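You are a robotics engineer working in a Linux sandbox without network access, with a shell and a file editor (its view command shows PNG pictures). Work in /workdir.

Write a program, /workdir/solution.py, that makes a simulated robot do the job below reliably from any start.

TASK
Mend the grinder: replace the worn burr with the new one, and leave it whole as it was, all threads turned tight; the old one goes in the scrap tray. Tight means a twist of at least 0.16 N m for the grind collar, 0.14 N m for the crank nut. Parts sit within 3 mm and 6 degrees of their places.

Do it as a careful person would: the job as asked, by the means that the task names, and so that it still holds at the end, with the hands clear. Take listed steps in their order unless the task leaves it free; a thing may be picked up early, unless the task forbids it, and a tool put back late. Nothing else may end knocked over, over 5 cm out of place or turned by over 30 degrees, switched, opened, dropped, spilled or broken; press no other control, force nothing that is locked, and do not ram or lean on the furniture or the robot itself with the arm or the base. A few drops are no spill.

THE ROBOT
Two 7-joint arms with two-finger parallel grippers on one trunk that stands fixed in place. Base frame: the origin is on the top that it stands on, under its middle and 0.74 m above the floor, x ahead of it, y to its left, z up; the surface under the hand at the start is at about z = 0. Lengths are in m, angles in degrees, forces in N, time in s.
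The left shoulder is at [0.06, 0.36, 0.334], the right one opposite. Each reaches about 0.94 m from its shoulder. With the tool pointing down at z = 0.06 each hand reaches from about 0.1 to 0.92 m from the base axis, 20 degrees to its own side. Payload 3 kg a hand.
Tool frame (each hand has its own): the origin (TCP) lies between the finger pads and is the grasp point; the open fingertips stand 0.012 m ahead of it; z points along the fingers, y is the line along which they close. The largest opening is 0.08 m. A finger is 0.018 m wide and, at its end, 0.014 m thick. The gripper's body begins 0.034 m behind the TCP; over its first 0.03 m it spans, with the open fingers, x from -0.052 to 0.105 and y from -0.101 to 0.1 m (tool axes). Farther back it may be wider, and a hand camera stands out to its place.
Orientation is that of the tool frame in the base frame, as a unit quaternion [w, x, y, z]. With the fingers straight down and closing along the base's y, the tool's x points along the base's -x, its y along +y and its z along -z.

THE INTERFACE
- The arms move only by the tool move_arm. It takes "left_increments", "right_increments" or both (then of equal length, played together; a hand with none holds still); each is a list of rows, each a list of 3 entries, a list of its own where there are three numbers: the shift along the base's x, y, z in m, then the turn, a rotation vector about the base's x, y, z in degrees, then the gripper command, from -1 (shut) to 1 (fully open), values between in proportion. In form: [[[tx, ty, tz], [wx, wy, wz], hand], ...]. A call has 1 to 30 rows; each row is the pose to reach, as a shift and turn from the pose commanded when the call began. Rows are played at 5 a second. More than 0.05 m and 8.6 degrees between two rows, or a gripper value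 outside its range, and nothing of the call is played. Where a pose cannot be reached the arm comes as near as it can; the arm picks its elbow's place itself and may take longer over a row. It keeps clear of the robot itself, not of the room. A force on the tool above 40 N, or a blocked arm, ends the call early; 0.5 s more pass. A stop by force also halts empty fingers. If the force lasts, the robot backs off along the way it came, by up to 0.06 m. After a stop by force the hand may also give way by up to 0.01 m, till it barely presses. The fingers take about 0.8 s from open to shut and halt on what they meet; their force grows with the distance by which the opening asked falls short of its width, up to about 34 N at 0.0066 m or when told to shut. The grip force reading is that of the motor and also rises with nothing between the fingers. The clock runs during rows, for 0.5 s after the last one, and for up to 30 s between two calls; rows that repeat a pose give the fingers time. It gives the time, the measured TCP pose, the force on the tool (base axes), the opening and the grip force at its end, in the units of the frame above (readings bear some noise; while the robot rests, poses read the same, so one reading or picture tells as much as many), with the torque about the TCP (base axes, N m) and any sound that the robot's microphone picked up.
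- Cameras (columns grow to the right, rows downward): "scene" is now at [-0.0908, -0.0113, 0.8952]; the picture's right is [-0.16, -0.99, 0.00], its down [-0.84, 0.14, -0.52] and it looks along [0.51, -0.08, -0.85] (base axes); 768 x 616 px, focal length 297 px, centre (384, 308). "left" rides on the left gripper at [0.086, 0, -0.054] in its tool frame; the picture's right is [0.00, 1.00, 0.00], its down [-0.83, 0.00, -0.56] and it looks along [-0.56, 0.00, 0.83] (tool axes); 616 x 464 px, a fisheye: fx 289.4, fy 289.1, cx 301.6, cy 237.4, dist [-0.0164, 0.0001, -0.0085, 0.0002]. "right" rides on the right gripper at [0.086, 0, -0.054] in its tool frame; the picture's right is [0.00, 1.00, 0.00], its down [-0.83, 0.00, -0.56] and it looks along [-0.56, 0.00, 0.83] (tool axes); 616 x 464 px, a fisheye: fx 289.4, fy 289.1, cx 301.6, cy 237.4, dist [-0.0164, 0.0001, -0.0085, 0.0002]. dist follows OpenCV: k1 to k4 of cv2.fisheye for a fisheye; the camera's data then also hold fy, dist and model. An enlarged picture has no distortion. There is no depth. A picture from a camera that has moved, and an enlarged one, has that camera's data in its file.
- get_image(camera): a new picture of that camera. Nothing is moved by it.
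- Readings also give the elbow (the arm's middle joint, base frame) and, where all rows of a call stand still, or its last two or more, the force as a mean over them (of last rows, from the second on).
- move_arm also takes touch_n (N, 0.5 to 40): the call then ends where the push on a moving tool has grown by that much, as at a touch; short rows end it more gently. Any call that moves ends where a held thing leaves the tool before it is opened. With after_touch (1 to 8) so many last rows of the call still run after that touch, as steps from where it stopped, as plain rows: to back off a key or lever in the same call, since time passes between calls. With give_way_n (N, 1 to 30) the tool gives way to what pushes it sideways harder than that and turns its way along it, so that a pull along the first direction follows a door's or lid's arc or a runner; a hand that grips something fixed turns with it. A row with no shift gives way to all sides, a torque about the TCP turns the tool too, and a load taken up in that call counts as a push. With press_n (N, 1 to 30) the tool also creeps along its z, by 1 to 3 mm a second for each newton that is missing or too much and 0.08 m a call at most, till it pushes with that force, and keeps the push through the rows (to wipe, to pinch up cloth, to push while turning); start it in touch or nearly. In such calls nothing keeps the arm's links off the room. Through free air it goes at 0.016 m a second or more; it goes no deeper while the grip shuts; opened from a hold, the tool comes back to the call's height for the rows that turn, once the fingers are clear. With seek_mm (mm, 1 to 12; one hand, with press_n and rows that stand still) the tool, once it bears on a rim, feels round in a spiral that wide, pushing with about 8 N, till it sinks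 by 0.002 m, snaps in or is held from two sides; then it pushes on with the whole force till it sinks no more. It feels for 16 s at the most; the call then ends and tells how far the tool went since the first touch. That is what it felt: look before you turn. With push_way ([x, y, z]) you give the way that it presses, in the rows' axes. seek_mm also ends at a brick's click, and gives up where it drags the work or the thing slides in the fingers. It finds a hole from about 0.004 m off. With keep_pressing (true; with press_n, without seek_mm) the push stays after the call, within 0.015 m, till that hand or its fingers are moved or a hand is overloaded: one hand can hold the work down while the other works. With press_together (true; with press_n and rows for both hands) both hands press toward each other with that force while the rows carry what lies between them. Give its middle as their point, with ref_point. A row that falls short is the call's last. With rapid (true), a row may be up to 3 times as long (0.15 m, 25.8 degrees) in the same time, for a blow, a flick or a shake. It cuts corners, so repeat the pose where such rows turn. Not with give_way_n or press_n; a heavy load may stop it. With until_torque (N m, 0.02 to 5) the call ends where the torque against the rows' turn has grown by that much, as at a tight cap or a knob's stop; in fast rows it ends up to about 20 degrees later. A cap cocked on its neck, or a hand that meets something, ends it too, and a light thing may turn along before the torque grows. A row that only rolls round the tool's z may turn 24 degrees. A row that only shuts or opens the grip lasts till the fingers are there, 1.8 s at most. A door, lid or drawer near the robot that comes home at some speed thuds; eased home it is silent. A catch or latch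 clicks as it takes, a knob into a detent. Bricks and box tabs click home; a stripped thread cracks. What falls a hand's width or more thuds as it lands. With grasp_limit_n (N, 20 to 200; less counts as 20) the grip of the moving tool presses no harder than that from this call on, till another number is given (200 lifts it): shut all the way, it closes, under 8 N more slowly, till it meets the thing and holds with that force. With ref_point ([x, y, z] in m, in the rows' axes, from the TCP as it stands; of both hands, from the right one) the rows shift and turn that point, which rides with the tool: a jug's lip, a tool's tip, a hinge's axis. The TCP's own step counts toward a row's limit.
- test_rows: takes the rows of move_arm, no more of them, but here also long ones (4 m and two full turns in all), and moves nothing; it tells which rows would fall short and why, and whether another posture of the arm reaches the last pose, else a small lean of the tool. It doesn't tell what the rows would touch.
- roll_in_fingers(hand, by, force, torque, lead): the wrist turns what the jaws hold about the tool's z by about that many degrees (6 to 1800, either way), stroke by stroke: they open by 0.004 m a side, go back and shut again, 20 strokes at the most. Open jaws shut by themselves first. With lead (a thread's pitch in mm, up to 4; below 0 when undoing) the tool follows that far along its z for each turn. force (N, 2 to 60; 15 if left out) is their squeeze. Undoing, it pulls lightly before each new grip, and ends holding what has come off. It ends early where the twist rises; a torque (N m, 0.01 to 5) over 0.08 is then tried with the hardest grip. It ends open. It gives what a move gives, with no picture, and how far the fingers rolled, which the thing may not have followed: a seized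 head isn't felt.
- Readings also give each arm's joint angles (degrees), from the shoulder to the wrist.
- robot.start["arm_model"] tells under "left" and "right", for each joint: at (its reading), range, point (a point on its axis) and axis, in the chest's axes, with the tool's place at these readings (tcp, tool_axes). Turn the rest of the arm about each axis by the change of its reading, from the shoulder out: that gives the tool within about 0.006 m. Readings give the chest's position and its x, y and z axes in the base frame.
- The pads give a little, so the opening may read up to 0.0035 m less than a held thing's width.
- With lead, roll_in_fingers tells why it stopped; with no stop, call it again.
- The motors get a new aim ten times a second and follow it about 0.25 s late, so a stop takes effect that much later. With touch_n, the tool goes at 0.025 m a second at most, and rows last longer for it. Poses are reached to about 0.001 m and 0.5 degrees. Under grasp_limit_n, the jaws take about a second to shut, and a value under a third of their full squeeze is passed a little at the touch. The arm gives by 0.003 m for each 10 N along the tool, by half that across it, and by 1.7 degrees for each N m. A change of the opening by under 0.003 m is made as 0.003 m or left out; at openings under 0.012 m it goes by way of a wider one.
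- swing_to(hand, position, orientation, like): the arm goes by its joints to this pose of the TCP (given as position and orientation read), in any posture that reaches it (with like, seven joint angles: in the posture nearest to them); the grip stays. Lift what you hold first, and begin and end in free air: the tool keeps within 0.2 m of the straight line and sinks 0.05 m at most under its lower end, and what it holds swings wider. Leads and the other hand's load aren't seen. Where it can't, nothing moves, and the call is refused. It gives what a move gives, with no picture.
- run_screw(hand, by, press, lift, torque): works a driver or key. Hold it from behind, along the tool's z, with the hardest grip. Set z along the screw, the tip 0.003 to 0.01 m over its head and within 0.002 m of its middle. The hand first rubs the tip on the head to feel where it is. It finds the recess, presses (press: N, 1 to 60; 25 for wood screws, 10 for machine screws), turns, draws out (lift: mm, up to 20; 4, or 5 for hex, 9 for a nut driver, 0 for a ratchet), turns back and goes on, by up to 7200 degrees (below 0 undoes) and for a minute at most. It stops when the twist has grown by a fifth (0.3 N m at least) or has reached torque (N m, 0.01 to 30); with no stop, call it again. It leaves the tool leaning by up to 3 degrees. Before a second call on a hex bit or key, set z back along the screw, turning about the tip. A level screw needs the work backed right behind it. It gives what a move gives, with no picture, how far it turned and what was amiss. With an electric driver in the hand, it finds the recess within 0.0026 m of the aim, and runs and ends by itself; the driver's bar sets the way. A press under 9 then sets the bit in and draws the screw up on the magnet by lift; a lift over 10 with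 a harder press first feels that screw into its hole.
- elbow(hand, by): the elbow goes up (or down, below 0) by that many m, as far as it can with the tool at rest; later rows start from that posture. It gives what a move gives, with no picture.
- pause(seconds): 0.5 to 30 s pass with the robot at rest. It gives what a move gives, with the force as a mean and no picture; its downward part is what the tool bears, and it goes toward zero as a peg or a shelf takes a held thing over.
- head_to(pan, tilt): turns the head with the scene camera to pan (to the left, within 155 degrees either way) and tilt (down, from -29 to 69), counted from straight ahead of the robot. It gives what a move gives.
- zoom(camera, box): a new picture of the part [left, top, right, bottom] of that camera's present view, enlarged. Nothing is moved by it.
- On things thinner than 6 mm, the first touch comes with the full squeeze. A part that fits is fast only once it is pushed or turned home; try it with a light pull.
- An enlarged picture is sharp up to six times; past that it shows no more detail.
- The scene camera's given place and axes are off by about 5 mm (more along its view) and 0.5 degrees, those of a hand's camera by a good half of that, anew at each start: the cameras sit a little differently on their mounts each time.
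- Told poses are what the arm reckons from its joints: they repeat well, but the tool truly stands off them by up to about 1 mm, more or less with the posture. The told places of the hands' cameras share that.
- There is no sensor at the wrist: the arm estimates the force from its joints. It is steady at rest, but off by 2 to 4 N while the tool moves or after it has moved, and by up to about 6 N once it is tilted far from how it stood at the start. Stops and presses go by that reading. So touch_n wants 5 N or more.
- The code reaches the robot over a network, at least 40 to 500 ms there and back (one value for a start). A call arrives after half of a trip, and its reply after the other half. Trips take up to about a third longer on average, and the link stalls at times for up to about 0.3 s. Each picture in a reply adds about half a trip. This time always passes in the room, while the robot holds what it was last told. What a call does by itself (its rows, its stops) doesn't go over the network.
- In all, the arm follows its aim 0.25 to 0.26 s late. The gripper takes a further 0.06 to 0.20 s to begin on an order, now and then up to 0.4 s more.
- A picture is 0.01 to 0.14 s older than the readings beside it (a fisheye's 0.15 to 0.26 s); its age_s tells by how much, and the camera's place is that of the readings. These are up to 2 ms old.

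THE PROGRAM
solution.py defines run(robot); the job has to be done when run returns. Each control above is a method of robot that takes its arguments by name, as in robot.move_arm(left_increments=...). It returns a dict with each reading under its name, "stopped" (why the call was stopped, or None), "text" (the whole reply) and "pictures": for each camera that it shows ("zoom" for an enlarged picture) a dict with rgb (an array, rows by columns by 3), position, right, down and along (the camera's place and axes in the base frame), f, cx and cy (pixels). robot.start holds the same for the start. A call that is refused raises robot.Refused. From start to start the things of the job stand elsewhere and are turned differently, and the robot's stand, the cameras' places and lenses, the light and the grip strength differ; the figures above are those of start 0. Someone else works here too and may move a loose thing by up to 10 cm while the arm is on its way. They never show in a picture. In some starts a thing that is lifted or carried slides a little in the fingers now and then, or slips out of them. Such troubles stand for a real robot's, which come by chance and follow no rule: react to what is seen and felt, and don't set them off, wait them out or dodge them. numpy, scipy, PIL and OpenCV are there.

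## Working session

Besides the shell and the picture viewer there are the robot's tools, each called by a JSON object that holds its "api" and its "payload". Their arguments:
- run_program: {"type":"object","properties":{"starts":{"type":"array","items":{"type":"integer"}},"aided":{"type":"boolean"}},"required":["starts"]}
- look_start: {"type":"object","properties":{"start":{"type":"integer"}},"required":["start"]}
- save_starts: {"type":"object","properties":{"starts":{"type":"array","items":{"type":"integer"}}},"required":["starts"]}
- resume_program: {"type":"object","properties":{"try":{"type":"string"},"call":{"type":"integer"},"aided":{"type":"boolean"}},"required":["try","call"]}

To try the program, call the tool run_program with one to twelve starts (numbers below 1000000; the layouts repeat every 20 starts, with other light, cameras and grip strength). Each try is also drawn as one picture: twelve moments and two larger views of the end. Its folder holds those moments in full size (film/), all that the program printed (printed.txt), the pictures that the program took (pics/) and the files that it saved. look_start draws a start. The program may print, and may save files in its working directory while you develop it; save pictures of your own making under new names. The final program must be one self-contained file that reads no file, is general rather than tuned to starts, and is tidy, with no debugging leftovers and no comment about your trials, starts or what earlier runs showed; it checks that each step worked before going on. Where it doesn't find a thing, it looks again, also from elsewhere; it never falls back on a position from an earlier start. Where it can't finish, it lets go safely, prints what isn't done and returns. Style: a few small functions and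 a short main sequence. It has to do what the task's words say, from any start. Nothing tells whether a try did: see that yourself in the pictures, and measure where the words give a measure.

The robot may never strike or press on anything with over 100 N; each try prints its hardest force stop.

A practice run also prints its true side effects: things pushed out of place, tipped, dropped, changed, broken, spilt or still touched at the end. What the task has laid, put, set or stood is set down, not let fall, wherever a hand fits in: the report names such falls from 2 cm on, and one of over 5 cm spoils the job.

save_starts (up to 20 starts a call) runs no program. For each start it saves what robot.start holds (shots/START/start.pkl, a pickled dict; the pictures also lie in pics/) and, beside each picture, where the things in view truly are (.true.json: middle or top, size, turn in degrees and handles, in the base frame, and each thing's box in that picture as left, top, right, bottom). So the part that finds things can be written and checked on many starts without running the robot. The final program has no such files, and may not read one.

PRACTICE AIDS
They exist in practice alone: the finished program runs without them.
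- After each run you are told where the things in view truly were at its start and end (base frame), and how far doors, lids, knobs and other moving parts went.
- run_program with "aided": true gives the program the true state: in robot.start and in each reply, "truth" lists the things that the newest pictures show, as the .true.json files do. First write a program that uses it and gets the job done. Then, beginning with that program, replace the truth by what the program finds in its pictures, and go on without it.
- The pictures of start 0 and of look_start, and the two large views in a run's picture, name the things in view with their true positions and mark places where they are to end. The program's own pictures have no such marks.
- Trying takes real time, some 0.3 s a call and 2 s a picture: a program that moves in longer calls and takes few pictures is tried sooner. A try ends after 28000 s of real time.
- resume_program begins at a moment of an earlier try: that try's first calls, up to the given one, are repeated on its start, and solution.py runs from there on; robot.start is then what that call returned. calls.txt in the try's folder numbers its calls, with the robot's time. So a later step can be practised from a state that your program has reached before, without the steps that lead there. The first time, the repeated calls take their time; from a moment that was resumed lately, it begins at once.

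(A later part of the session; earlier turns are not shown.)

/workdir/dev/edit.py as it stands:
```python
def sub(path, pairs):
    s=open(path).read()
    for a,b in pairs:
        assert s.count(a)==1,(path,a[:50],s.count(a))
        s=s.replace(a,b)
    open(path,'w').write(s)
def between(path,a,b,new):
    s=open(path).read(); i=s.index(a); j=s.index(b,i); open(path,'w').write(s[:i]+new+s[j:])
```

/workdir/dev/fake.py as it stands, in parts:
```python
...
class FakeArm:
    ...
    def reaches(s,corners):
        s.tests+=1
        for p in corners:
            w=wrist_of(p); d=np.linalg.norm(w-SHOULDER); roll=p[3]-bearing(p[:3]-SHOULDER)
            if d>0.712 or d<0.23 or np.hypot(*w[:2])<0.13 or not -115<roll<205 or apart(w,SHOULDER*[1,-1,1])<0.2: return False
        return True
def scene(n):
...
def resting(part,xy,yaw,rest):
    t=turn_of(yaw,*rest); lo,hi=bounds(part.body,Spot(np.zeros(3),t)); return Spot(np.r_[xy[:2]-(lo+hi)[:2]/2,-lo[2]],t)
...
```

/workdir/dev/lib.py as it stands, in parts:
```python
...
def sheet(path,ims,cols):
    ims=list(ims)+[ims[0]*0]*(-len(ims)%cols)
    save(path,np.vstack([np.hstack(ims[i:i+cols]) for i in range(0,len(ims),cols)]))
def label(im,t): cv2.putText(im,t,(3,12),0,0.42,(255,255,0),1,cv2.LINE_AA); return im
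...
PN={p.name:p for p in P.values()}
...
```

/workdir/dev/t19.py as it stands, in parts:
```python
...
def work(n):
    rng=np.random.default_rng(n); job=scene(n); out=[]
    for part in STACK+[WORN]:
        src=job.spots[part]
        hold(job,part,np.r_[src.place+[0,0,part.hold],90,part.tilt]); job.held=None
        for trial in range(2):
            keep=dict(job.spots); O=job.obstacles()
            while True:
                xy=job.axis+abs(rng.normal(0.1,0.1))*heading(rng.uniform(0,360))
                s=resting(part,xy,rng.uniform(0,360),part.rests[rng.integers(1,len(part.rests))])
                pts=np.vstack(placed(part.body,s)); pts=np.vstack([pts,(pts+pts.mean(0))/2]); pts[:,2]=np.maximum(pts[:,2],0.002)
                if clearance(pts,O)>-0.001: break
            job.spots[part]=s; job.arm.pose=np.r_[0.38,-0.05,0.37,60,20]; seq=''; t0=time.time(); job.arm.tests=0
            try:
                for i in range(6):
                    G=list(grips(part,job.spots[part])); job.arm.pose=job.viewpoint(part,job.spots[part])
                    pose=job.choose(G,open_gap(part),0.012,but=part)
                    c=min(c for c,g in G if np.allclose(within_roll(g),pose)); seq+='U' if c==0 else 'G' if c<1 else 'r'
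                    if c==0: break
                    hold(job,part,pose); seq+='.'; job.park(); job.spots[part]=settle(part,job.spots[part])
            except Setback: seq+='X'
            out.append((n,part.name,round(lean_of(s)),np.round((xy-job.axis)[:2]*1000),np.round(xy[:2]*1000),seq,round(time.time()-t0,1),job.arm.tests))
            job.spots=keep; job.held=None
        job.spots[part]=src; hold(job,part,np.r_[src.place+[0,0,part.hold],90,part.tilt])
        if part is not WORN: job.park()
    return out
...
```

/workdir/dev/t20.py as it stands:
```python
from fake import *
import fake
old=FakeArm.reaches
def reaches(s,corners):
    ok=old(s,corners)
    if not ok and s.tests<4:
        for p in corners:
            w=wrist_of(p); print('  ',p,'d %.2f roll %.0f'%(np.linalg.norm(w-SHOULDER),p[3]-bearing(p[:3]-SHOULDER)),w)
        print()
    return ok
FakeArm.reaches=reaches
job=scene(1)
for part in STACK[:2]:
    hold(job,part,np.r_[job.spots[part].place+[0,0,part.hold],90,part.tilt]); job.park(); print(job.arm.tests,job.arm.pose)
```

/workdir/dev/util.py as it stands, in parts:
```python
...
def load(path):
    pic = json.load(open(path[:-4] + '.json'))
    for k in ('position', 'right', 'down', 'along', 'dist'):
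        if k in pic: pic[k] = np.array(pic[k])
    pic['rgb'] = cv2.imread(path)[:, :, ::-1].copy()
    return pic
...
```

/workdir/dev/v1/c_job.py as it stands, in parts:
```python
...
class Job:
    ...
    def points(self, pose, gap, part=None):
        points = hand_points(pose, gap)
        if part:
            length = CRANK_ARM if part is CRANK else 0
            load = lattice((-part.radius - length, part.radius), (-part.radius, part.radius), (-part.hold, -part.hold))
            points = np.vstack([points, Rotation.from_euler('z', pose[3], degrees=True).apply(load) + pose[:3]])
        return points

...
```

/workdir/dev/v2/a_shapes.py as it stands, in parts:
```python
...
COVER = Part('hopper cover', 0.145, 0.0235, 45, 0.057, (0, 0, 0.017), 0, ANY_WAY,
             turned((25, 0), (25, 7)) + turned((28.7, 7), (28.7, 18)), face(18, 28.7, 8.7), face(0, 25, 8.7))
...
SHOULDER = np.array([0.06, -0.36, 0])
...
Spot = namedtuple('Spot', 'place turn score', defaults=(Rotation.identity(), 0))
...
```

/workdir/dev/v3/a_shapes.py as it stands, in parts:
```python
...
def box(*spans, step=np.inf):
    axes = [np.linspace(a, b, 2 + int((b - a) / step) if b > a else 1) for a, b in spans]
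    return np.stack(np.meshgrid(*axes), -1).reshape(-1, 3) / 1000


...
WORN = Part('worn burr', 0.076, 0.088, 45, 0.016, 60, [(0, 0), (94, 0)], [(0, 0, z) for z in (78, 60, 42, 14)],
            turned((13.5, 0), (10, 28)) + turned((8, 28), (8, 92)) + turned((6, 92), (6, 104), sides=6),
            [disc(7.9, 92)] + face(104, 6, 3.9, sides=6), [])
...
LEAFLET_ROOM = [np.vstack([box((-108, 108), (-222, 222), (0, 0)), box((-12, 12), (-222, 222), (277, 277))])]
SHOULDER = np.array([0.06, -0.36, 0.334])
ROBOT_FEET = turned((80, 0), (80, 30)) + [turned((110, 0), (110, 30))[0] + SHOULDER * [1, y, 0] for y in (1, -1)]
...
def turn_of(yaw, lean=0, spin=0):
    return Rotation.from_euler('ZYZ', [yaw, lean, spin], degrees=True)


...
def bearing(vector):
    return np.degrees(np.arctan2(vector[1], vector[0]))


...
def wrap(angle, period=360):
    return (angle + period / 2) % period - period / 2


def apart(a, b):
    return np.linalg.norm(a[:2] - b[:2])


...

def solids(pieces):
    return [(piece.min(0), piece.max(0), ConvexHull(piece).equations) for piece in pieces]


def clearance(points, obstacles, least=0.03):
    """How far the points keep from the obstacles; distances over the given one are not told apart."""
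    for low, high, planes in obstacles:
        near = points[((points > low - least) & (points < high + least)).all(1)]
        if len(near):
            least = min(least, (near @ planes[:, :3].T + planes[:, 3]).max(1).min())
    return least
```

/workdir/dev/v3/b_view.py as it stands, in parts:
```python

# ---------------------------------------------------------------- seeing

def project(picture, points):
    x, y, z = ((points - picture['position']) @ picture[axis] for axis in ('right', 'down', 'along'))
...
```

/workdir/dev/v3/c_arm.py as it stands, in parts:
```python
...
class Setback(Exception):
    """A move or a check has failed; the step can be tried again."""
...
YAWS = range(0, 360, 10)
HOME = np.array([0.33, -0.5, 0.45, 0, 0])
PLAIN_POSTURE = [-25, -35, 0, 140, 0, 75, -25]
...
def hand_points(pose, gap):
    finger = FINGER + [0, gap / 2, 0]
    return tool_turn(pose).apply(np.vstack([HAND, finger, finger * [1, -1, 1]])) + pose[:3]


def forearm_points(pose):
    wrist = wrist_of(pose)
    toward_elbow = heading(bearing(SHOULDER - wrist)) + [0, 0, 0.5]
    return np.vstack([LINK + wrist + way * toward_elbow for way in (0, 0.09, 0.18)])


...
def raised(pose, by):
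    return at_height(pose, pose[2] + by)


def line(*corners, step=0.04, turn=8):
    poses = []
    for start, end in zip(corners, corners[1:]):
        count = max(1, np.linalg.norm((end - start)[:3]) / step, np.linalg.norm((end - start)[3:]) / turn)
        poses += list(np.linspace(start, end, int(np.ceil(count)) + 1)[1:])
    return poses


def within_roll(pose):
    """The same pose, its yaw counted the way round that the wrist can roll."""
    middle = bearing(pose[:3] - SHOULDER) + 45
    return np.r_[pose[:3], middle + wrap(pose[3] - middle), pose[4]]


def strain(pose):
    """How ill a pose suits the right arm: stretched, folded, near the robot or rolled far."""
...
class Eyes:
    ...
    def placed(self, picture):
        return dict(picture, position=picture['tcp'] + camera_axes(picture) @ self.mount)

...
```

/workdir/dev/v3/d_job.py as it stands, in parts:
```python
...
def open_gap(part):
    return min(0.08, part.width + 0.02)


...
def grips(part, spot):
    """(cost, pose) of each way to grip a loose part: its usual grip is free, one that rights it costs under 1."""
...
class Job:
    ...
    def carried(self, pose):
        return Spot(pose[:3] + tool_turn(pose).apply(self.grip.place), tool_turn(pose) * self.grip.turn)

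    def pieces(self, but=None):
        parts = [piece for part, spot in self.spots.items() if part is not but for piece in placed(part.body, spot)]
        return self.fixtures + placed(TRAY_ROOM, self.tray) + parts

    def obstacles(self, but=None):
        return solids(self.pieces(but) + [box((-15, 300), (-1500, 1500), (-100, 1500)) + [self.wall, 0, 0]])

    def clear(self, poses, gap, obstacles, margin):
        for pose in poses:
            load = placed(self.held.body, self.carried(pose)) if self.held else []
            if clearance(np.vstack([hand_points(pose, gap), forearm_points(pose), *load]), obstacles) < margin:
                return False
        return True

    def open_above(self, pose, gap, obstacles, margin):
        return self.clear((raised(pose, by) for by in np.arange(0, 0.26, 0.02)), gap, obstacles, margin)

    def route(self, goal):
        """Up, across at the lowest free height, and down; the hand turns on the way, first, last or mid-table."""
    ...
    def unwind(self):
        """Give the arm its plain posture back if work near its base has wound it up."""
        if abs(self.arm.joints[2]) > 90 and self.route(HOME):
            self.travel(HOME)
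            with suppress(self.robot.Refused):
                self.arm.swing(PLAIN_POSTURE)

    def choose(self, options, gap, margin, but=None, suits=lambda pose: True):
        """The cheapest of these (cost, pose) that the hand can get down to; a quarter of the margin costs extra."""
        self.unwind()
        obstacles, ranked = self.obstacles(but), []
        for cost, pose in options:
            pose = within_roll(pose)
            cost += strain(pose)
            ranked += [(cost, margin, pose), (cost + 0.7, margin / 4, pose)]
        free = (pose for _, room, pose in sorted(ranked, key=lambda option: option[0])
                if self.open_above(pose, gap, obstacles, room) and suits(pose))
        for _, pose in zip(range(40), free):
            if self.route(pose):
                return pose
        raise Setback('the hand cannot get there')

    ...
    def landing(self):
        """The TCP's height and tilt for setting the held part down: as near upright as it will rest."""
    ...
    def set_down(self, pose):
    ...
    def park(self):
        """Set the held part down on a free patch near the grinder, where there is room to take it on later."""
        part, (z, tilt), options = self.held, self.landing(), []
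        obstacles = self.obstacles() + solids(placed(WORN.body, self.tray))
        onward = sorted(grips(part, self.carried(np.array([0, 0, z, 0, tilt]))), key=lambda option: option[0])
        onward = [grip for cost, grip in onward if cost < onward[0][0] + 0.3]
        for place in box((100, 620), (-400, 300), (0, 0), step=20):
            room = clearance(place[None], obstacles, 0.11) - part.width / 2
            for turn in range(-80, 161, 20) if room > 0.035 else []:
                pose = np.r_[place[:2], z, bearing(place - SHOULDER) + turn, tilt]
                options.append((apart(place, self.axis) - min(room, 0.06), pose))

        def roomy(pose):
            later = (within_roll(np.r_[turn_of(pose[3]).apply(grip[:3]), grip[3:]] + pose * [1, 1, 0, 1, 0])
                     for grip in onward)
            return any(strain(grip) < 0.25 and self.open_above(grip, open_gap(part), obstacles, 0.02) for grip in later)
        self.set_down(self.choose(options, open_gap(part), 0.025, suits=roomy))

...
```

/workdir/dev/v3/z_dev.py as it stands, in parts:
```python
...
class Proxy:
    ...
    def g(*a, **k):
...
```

```bash
cd /workdir/dev && sed -i 's/s.tests<4/s.tests in (3,11,19)/' t20.py && cat >> t20.py <<'E'
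part=COVER; job.spots[part]=resting(part,np.array([0.296,-0.091]),40,(90,0)); job.arm.pose=np.r_[0.38,-0.05,0.37,60,20]
print(job.choose(grips(part,job.spots[part]),open_gap(part),0.012,but=part))
E
python t20.py 2>&1 | cut -c1-250 | head -24
```

```text
1 [ 0.23  0.12  0.07 90.18  0.  ]
2 [  0.31  -0.19   0.07 -45.38  45.  ]
   [ 0.38 -0.05  0.37 60.   20.  ] d 0.51 roll 16 [ 0.35 -0.04  0.6 ]
   [  0.3   -0.09   0.37  40.   -20.  ] d 0.29 roll -9 [ 0.19 -0.2   0.54]
   [  0.3   -0.09   0.03  40.   -20.  ] d 0.24 roll -9 [ 0.19 -0.2   0.2 ]
   [  0.3   -0.09   0.13  40.   -20.  ] d 0.21 roll -9 [ 0.19 -0.2   0.3 ]

   [ 0.38 -0.05  0.37 60.   20.  ] d 0.51 roll 16 [ 0.35 -0.04  0.6 ]
   [  0.3   -0.09   0.37  55.   -20.  ] d 0.29 roll 6 [ 0.2  -0.21  0.54]
   [  0.3   -0.09   0.03  55.   -20.  ] d 0.24 roll 6 [ 0.2  -0.21  0.2 ]
   [  0.3   -0.09   0.13  55.   -20.  ] d 0.21 roll 6 [ 0.2  -0.21  0.3 ]

   [ 0.38 -0.05  0.37 60.   20.  ] d 0.51 roll 16 [ 0.35 -0.04  0.6 ]
   [  0.3   -0.09   0.37  25.   -20.  ] d 0.29 roll -24 [ 0.18 -0.19  0.54]
   [  0.3   -0.09   0.03  25.   -20.  ] d 0.25 roll -24 [ 0.19 -0.2   0.21]
   [  0.3   -0.09   0.13  25.   -20.  ] d 0.21 roll -24 [ 0.19 -0.19  0.3 ]

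[ 0.3  -0.09  0.03 10.    0.  ]
```

```bash
cd /workdir/dev && python - <<'E'
from edit import *
between('v3/a_shapes.py',"def solids(","\n\n# ---------------------------------------------------------------- seeing" if False else "    return least\n",'''def solids(pieces):
    return (np.array([piece.min(0) for piece in pieces]), np.array([piece.max(0) for piece in pieces]),
            [ConvexHull(piece).equations for piece in pieces])


def clearance(points, obstacles, least=0.03):
    """How far the points keep from the obstacles; distances over the given one are not told apart."""
    lows, highs, planes = obstacles
    for index in np.flatnonzero(((lows - least < points.max(0)) & (highs + least > points.min(0))).all(1)):
        near = points[((points > lows[index] - least) & (points < highs[index] + least)).all(1)]
        least = (near @ planes[index][:, :3].T + planes[index][:, 3]).max(1).min(initial=least)
''')
between('v3/d_job.py',"        free = (pose for _, room","        raise Setback('the hand cannot get there')",'''        for _, room, pose in sorted(ranked, key=lambda option: option[0]):
            hopeless = len(failed) > 25 or any((abs(pose - other) < ALIKE).all() for other in failed)
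            if not hopeless and self.open_above(pose, gap, obstacles, room) and suits(pose):
                if self.route(pose):
                    return pose
                failed.append(pose)
''')
sub('v3/d_job.py',[("obstacles, ranked = self.obstacles(but), []","obstacles, ranked, failed = self.obstacles(but), [], []"),
("""    def obstacles(self, but=None):
        return solids(self.pieces(but) + [box((-15, 300), (-1500, 1500), (-100, 1500)) + [self.wall, 0, 0]])""",
"""    def obstacles(self, but=None, also=()):
        return solids([*self.pieces(but), *also, WALL + [self.wall, 0, 0]])"""),
("obstacles = self.obstacles() + solids(placed(WORN.body, self.tray))","obstacles = self.obstacles(also=placed(WORN.body, self.tray))")])
sub('v3/a_shapes.py',[("SHOULDER = np","WALL = box((-15, 300), (-1500, 1500), (-100, 1500))\nSHOULDER = np")])
sub('v3/c_arm.py',[("HOME = np","ALIKE = [0.03, 0.03, 0.03, 16, 16]  # poses that differ by less are in reach or out of it together\nHOME = np")])
sub('fake.py',[("d<0.23","d<0.17")])
E
time timeout 560 python t19.py 6
```

```text
crank nut {'r.G.U': 5, 'G.G.U': 5, 'X': 2}
crank {'r.X': 1, 'r.G.U': 8, 'G.U': 3}
hopper cover {'r.G.U': 5, 'G.G.U': 4, 'r.G.G.U': 2, 'X': 1}
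hopper {'X': 1, 'r.G.U': 5, 'r.U': 1, 'G.U': 2, 'r.G.G.U': 1, 'G.G.U': 2}
grind collar {'G.X': 1, 'r.G.U': 4, 'G.G.U': 5, 'G.U': 1, 'r.G.G.U': 1}
grinding ring {'G.X': 2, 'r.G.U': 8, 'G.U': 1, 'G.G.U': 1}
worn burr {'r.G.U': 8, 'r.X': 1, 'G.U': 2, 'X': 1}
time [ 3.75  8.47 33.9 ] tests [  8.   29.6 223. ]
0 crank 79 [-113. -208.] [ 257. -308.] r.X 33.9 223
0 hopper 63 [-176. -172.] [ 194. -272.] X 2.3 145
0 grind collar 180 [  41. -137.] [ 411. -237.] G.X 28.8 206
0 grinding ring 180 [282.  -9.] [ 652. -109.] G.X 16.5 68
1 worn burr 94 [-89.  48.] [281.  48.] r.X 19.4 42
2 worn burr 94 [ 90. -20.] [460. -20.] X 0.4 1
4 crank nut 90 [ 79. -83.] [449. -33.] X 0.4 1
4 grinding ring 180 [-262.  -42.] [108.   8.] G.X 12.4 50
5 crank nut 180 [  67. -100.] [ 437. -200.] X 0.4 1
5 hopper cover 180 [177. -69.] [ 547. -169.] X 0.4 1
real	4m26.531s
user	7m59.514s
sys	0m0.229s
```

```bash
cd /workdir/dev && python - <<'E'
from edit import *
sub('t19.py',[("            except Setback: seq+='X'\n","""            except Setback:
                seq+='X'; pickle.dump(dict(n=n,part=part.name,spots={p.name:tuple(s) for p,s in job.spots.items()},pose=job.arm.pose,held=bool(job.held),grip=tuple(job.grip),first=tuple(s)),open('/workdir/dev/cases/%d_%s_%d.pkl'%(n,part.name[-5:].strip().replace(' ',''),trial),'wb'))
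""")])
E
mkdir -p cases; cat > t21.py <<'E'
from fake import *
def restore(f):
    c=pickle.load(open(f,'rb')); job=scene(c['n']); part=PN[c['part']]
    job.spots={PN[k]:Spot(*v) for k,v in c['spots'].items()}; job.arm.pose=c['pose']; job.held=part if c['held'] else None; job.grip=Spot(*c['grip'])
    return job,part,Spot(*c['first'])
def plan(job,part,s,t):
    im=np.full((400,400,3),40,np.uint8); px=lambda p:np.int32(np.c_[200-(p[:,1]+0.1)*400,340-p[:,0]*400])
    for pc in job.pieces(part): cv2.polylines(im,[cv2.convexHull(px(pc))],True,(200,200,200),1)
    for pc in placed(part.body,s): cv2.fillConvexPoly(im,cv2.convexHull(px(pc)),(255,80,80))
    y=int(340-job.wall*400); cv2.line(im,(0,y),(400,y),(90,90,255))
    if job.held:
        for p in px(np.vstack([hand_points(job.arm.pose,0),forearm_points(job.arm.pose)])): im[np.clip(p[1],0,399),np.clip(p[0],0,399)]=(0,255,0)
    return label(im,t)
if __name__=='__main__':
    ims=[]
    for f in sorted(glob.glob('cases/*.pkl')):
        job,part,s=restore(f); ims.append(plan(job,part,s,f[6:-4]))
        if job.held:
            O=job.obstacles(); p=job.arm.pose
            print(f,p,'strain %.2f'%strain(p),'landing',job.landing(),'reach up',[job.arm.reaches([raised(p,b)]) for b in (0,.1,.2,.3)],'clear up',[job.clear([raised(p,b)],0,O,0.002) for b in (0,.1,.2,.3)])
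    sheet('out.png',ims[:15],5)
E
timeout 570 python t19.py 6 >/dev/null; python t21.py
```

```text
cases/0_crank_0.pkl [  0.26  -0.3    0.07 -52.01  40.  ] strain 0.44 landing (np.float64(0.035986377188109195), 73) reach up [True, True, True, True] clear up [True, True, True, True]
cases/0_ollar_0.pkl [  0.41  -0.24   0.07  83.03 -35.  ] strain 0.20 landing (np.float64(0.030994305745404183), 55) reach up [True, True, True, True] clear up [True, True, True, True]
cases/0_ring_0.pkl [ 0.65 -0.11  0.07 86.62 55.  ] strain 0.29 landing (np.float64(0.024366920130785022), -35) reach up [True, True, True, True] clear up [True, True, True, True]
cases/1_burr_0.pkl [ 0.3   0.08  0.07 89.39 20.  ] strain 0.01 landing (np.float64(0.017251380325000943), 25) reach up [True, True, True, True] clear up [True, True, True, True]
cases/4_ring_0.pkl [ 0.11  0.01  0.07 31.72 55.  ] strain 0.05 landing (np.float64(0.024366920130785008), -35) reach up [True, True, True, True] clear up [True, True, True, True]
```

View /workdir/dev/out.png

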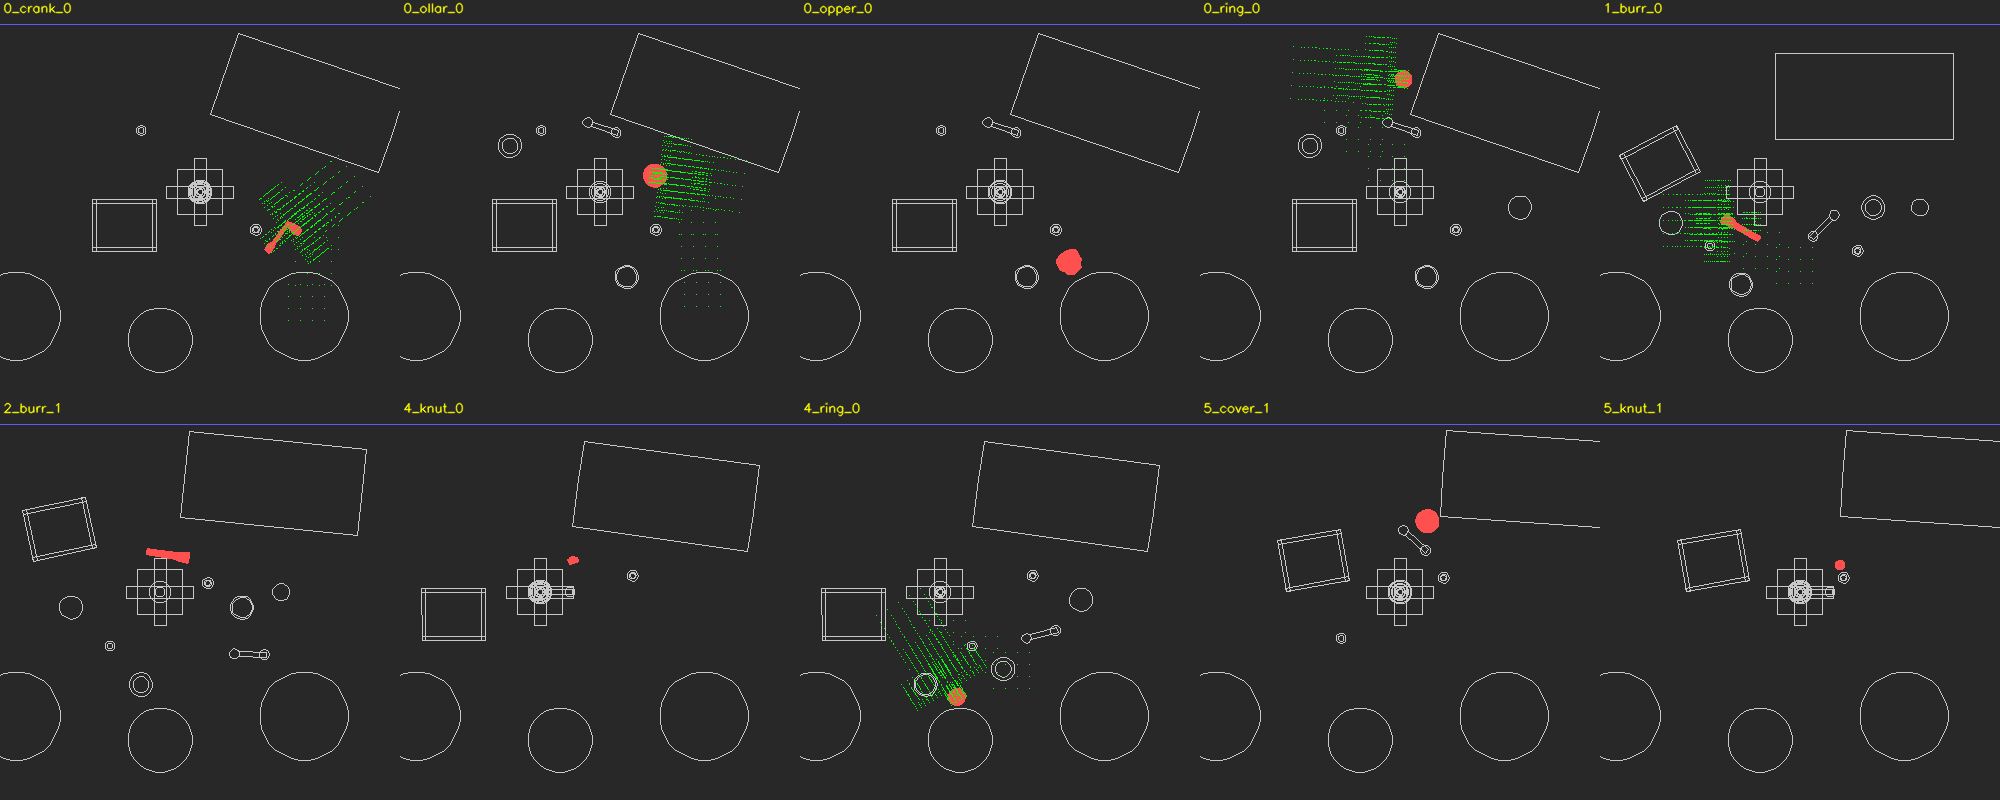

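```bash
cd /workdir/dev && cat > t22.py <<'E'
from t21 import *
import collections
for f in sorted(glob.glob('cases/*.pkl')):
    job,part,s=restore(f)
    if not job.held: continue
    C=collections.Counter(); ex=[]
    def choose(options,gap,margin,but=None,suits=None):
        O=job.obstacles(); opts=sorted(((c+strain(within_roll(p)),tuple(within_roll(p))) for c,p in options))
        for c,p in opts[:1500]:
            p=np.array(p)
            k='wide' if job.open_above(p,gap,O,margin) else 'tight' if job.open_above(p,gap,O,margin/4) else 'blocked'
            if k!='blocked' and suits(p):
                k+='+roomy'
                if len(ex)<3: ex.append((round(c,2),p,bool(job.route(p))))
            C[k]+=1
        raise Setback
    job.choose=choose
    try: job.park()
    except Setback: pass
    z,tilt=job.landing(); on=sorted(grips(part,job.carried(np.array([0,0,z,0,tilt]))),key=lambda o:o[0])
    print(f,dict(C),ex,[(round(c,2),g[3:]) for c,g in on[:4]])
E
python t22.py | cut -c1-420
```

```text
cases/0_crank_0.pkl {'blocked': 1493, 'tight': 7} [] [(0.65, array([108.49, -35.  ])), (0.65, array([-71.51,  55.  ])), (np.float64(2.03), array([-71.51,   0.  ])), (np.float64(2.03), array([108.49,   0.  ]))]
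cases/0_ollar_0.pkl {'blocked': 1176, 'tight': 287, 'wide': 37} [] [(0.65, array([360., -35.])), (0.65, array([180.,  55.])), (np.float64(2.03), array([180.,   0.])), (np.float64(2.03), array([180.,  20.]))]
cases/0_ring_0.pkl {'blocked': 1142, 'tight': 343, 'wide': 15} [] [(0.65, array([180., -35.])), (0.65, array([-0., 55.])), (np.float64(2.03), array([-0.,  0.])), (np.float64(2.03), array([180.,   0.]))]
cases/1_burr_0.pkl {'tight': 193, 'blocked': 1302, 'wide': 5} [] [(0.6, array([330.08, -20.  ])), (0.6, array([150.08,  40.  ])), (0.65, array([330.08, -35.  ])), (0.65, array([150.08,  55.  ]))]
cases/4_ring_0.pkl {'blocked': 1255, 'tight': 222, 'wide': 23} [] [(0.65, array([180., -35.])), (0.65, array([-0., 55.])), (np.float64(2.03), array([-0.,  0.])), (np.float64(2.03), array([180.,   0.]))]
```

```bash
cd /workdir/dev && python - <<'E'
from edit import *
J='v3/d_job.py'
between(J,"    def obstacles(","    def clear(",'''    def obstacles(self, but=None):
        reserved = placed(WORN.body, self.tray) if self.held not in (None, WORN) else []
        return solids([*self.pieces(but), *reserved, WALL + [self.wall, 0, 0]])

''')
between(J,"    def open_above(","    def route(","")
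between(J,"    def choose(","    # ------------------------------------------------------------ finding",'''    def choose(self, options, gap, margin, but=None):
        """The pose of the cheapest option (cost, pose, later poses) that the hand has the room and the reach for."""
        self.unwind()
        obstacles, ranked, failed = self.obstacles(but), [], []
        for cost, *poses in options:
            poses = [within_roll(pose) for pose in poses]
            cost += sum(map(strain, poses))
            ranked += [(cost, margin, poses), (cost + 0.7, margin / 4, poses)]
        for _, room, poses in sorted(ranked, key=lambda option: option[0]):
            hopeless = len(failed) > 25 or any((abs(poses[0] - pose) < ALIKE).all() for pose in failed)
            descents = (raised(pose, by) for by in np.arange(0, 0.26, 0.02) for pose in poses)
            if not hopeless and self.clear(descents, gap, obstacles, room):
                if self.route(poses[0]):
                    return poses[0]
                failed.append(poses[0])
        raise Setback('the hand cannot get there')

''')
between(J,"    def park(","    # ------------------------------------------------------------ threads",'''    def park(self):
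        """Set the held part down on a free patch near the grinder, if possible with room for its next grip."""
        part, obstacles, options = self.held, self.obstacles(), []
        z, tilt = self.landing()
        onward = sorted(grips(part, self.carried(np.array([0, 0, z, 0, tilt]))),
                        key=lambda grip: grip[0] + abs(wrap(grip[1][3], 180)) / 1000)[:2]
        for place in box((120, 620), (-600, 300), (0, 0), step=25):
            room = clearance(place[None], obstacles, 0.11) - part.width / 2
            cost = apart(place, self.axis) - min(room, 0.06)
            for yaw in bearing(place - SHOULDER) + np.arange(-80, 161, 20) if room > 0.035 else []:
                pose = np.r_[place[:2], z, yaw, tilt]
                options.append((cost + 3, pose))
                for extra, grip in onward:
                    options.append((cost + extra, pose, np.r_[place + turn_of(yaw).apply(grip[:3]), yaw + grip[3], grip[4]]))
        self.set_down(self.choose(options, open_gap(part), 0.025))

''')
E
rm cases/*; time timeout 570 python t19.py 4
```

```text
crank nut {'r.G.U': 4, 'G.G.U': 4}
crank {'r.G.U': 7, 'G.U': 1}
hopper cover {'r.G.U': 4, 'G.G.U': 2, 'r.G.G.U': 2}
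hopper {'X': 1, 'r.G.U': 3, 'r.U': 2, 'G.U': 1, 'r.G.G.U': 1}
grind collar {'G.G.U': 3, 'r.G.U': 3, 'G.U': 1, 'r.G.G.U': 1}
grinding ring {'r.G.U': 5, 'G.G.U': 3}
worn burr {'r.G.U': 4, 'G.U': 2, 'X': 2}
time [4.95 7.4  8.6 ] tests [  8.   21.5 145. ]
0 hopper 63 [-176. -172.] [ 194. -272.] X 2.1 145
2 worn burr 94 [ 90. -20.] [460. -20.] X 0.4 1
3 worn burr 94 [121. -42.] [ 441. -142.] X 0.4 1
real	2m44.877s
user	5m23.811s
sys	0m0.214s
```

```bash
cd /workdir && ls && ls dev dev/v3 && wc -l dev/v3/* && cat dev/build.sh
```

```text
dev
pics
runs
shots
solution.py
start0
dev:
base.py
build.sh
calib.py
cases
e1.py
edit.py
fake.py
index.py
kin.py
lib.py
mont.py
out.png
slides.py
t1.py
t10.py
t11.py
t12.py
t13.py
t14.py
t15.py
t16.py
t17.py
t18.pkl
t18.py
t18b.py
t19.pkl
t19.py
t2.py
t20.py
t21.py
t22.py
t3.py
t4.py
t5.py
t6.py
t7.py
t8.py
t9.py
util.py
v1
v2
v3
vis.py

dev/v3:
a_shapes.py
b_view.py
c_arm.py
d_job.py
z_dev.py
z_drop.py
  136 dev/v3/a_shapes.py
  106 dev/v3/b_view.py
  241 dev/v3/c_arm.py
  504 dev/v3/d_job.py
   94 dev/v3/z_dev.py
   38 dev/v3/z_drop.py
 1119 total
cd /workdir/dev/v3; cat a_shapes.py b_view.py c_arm.py d_job.py "$@" > /workdir/solution.py
```

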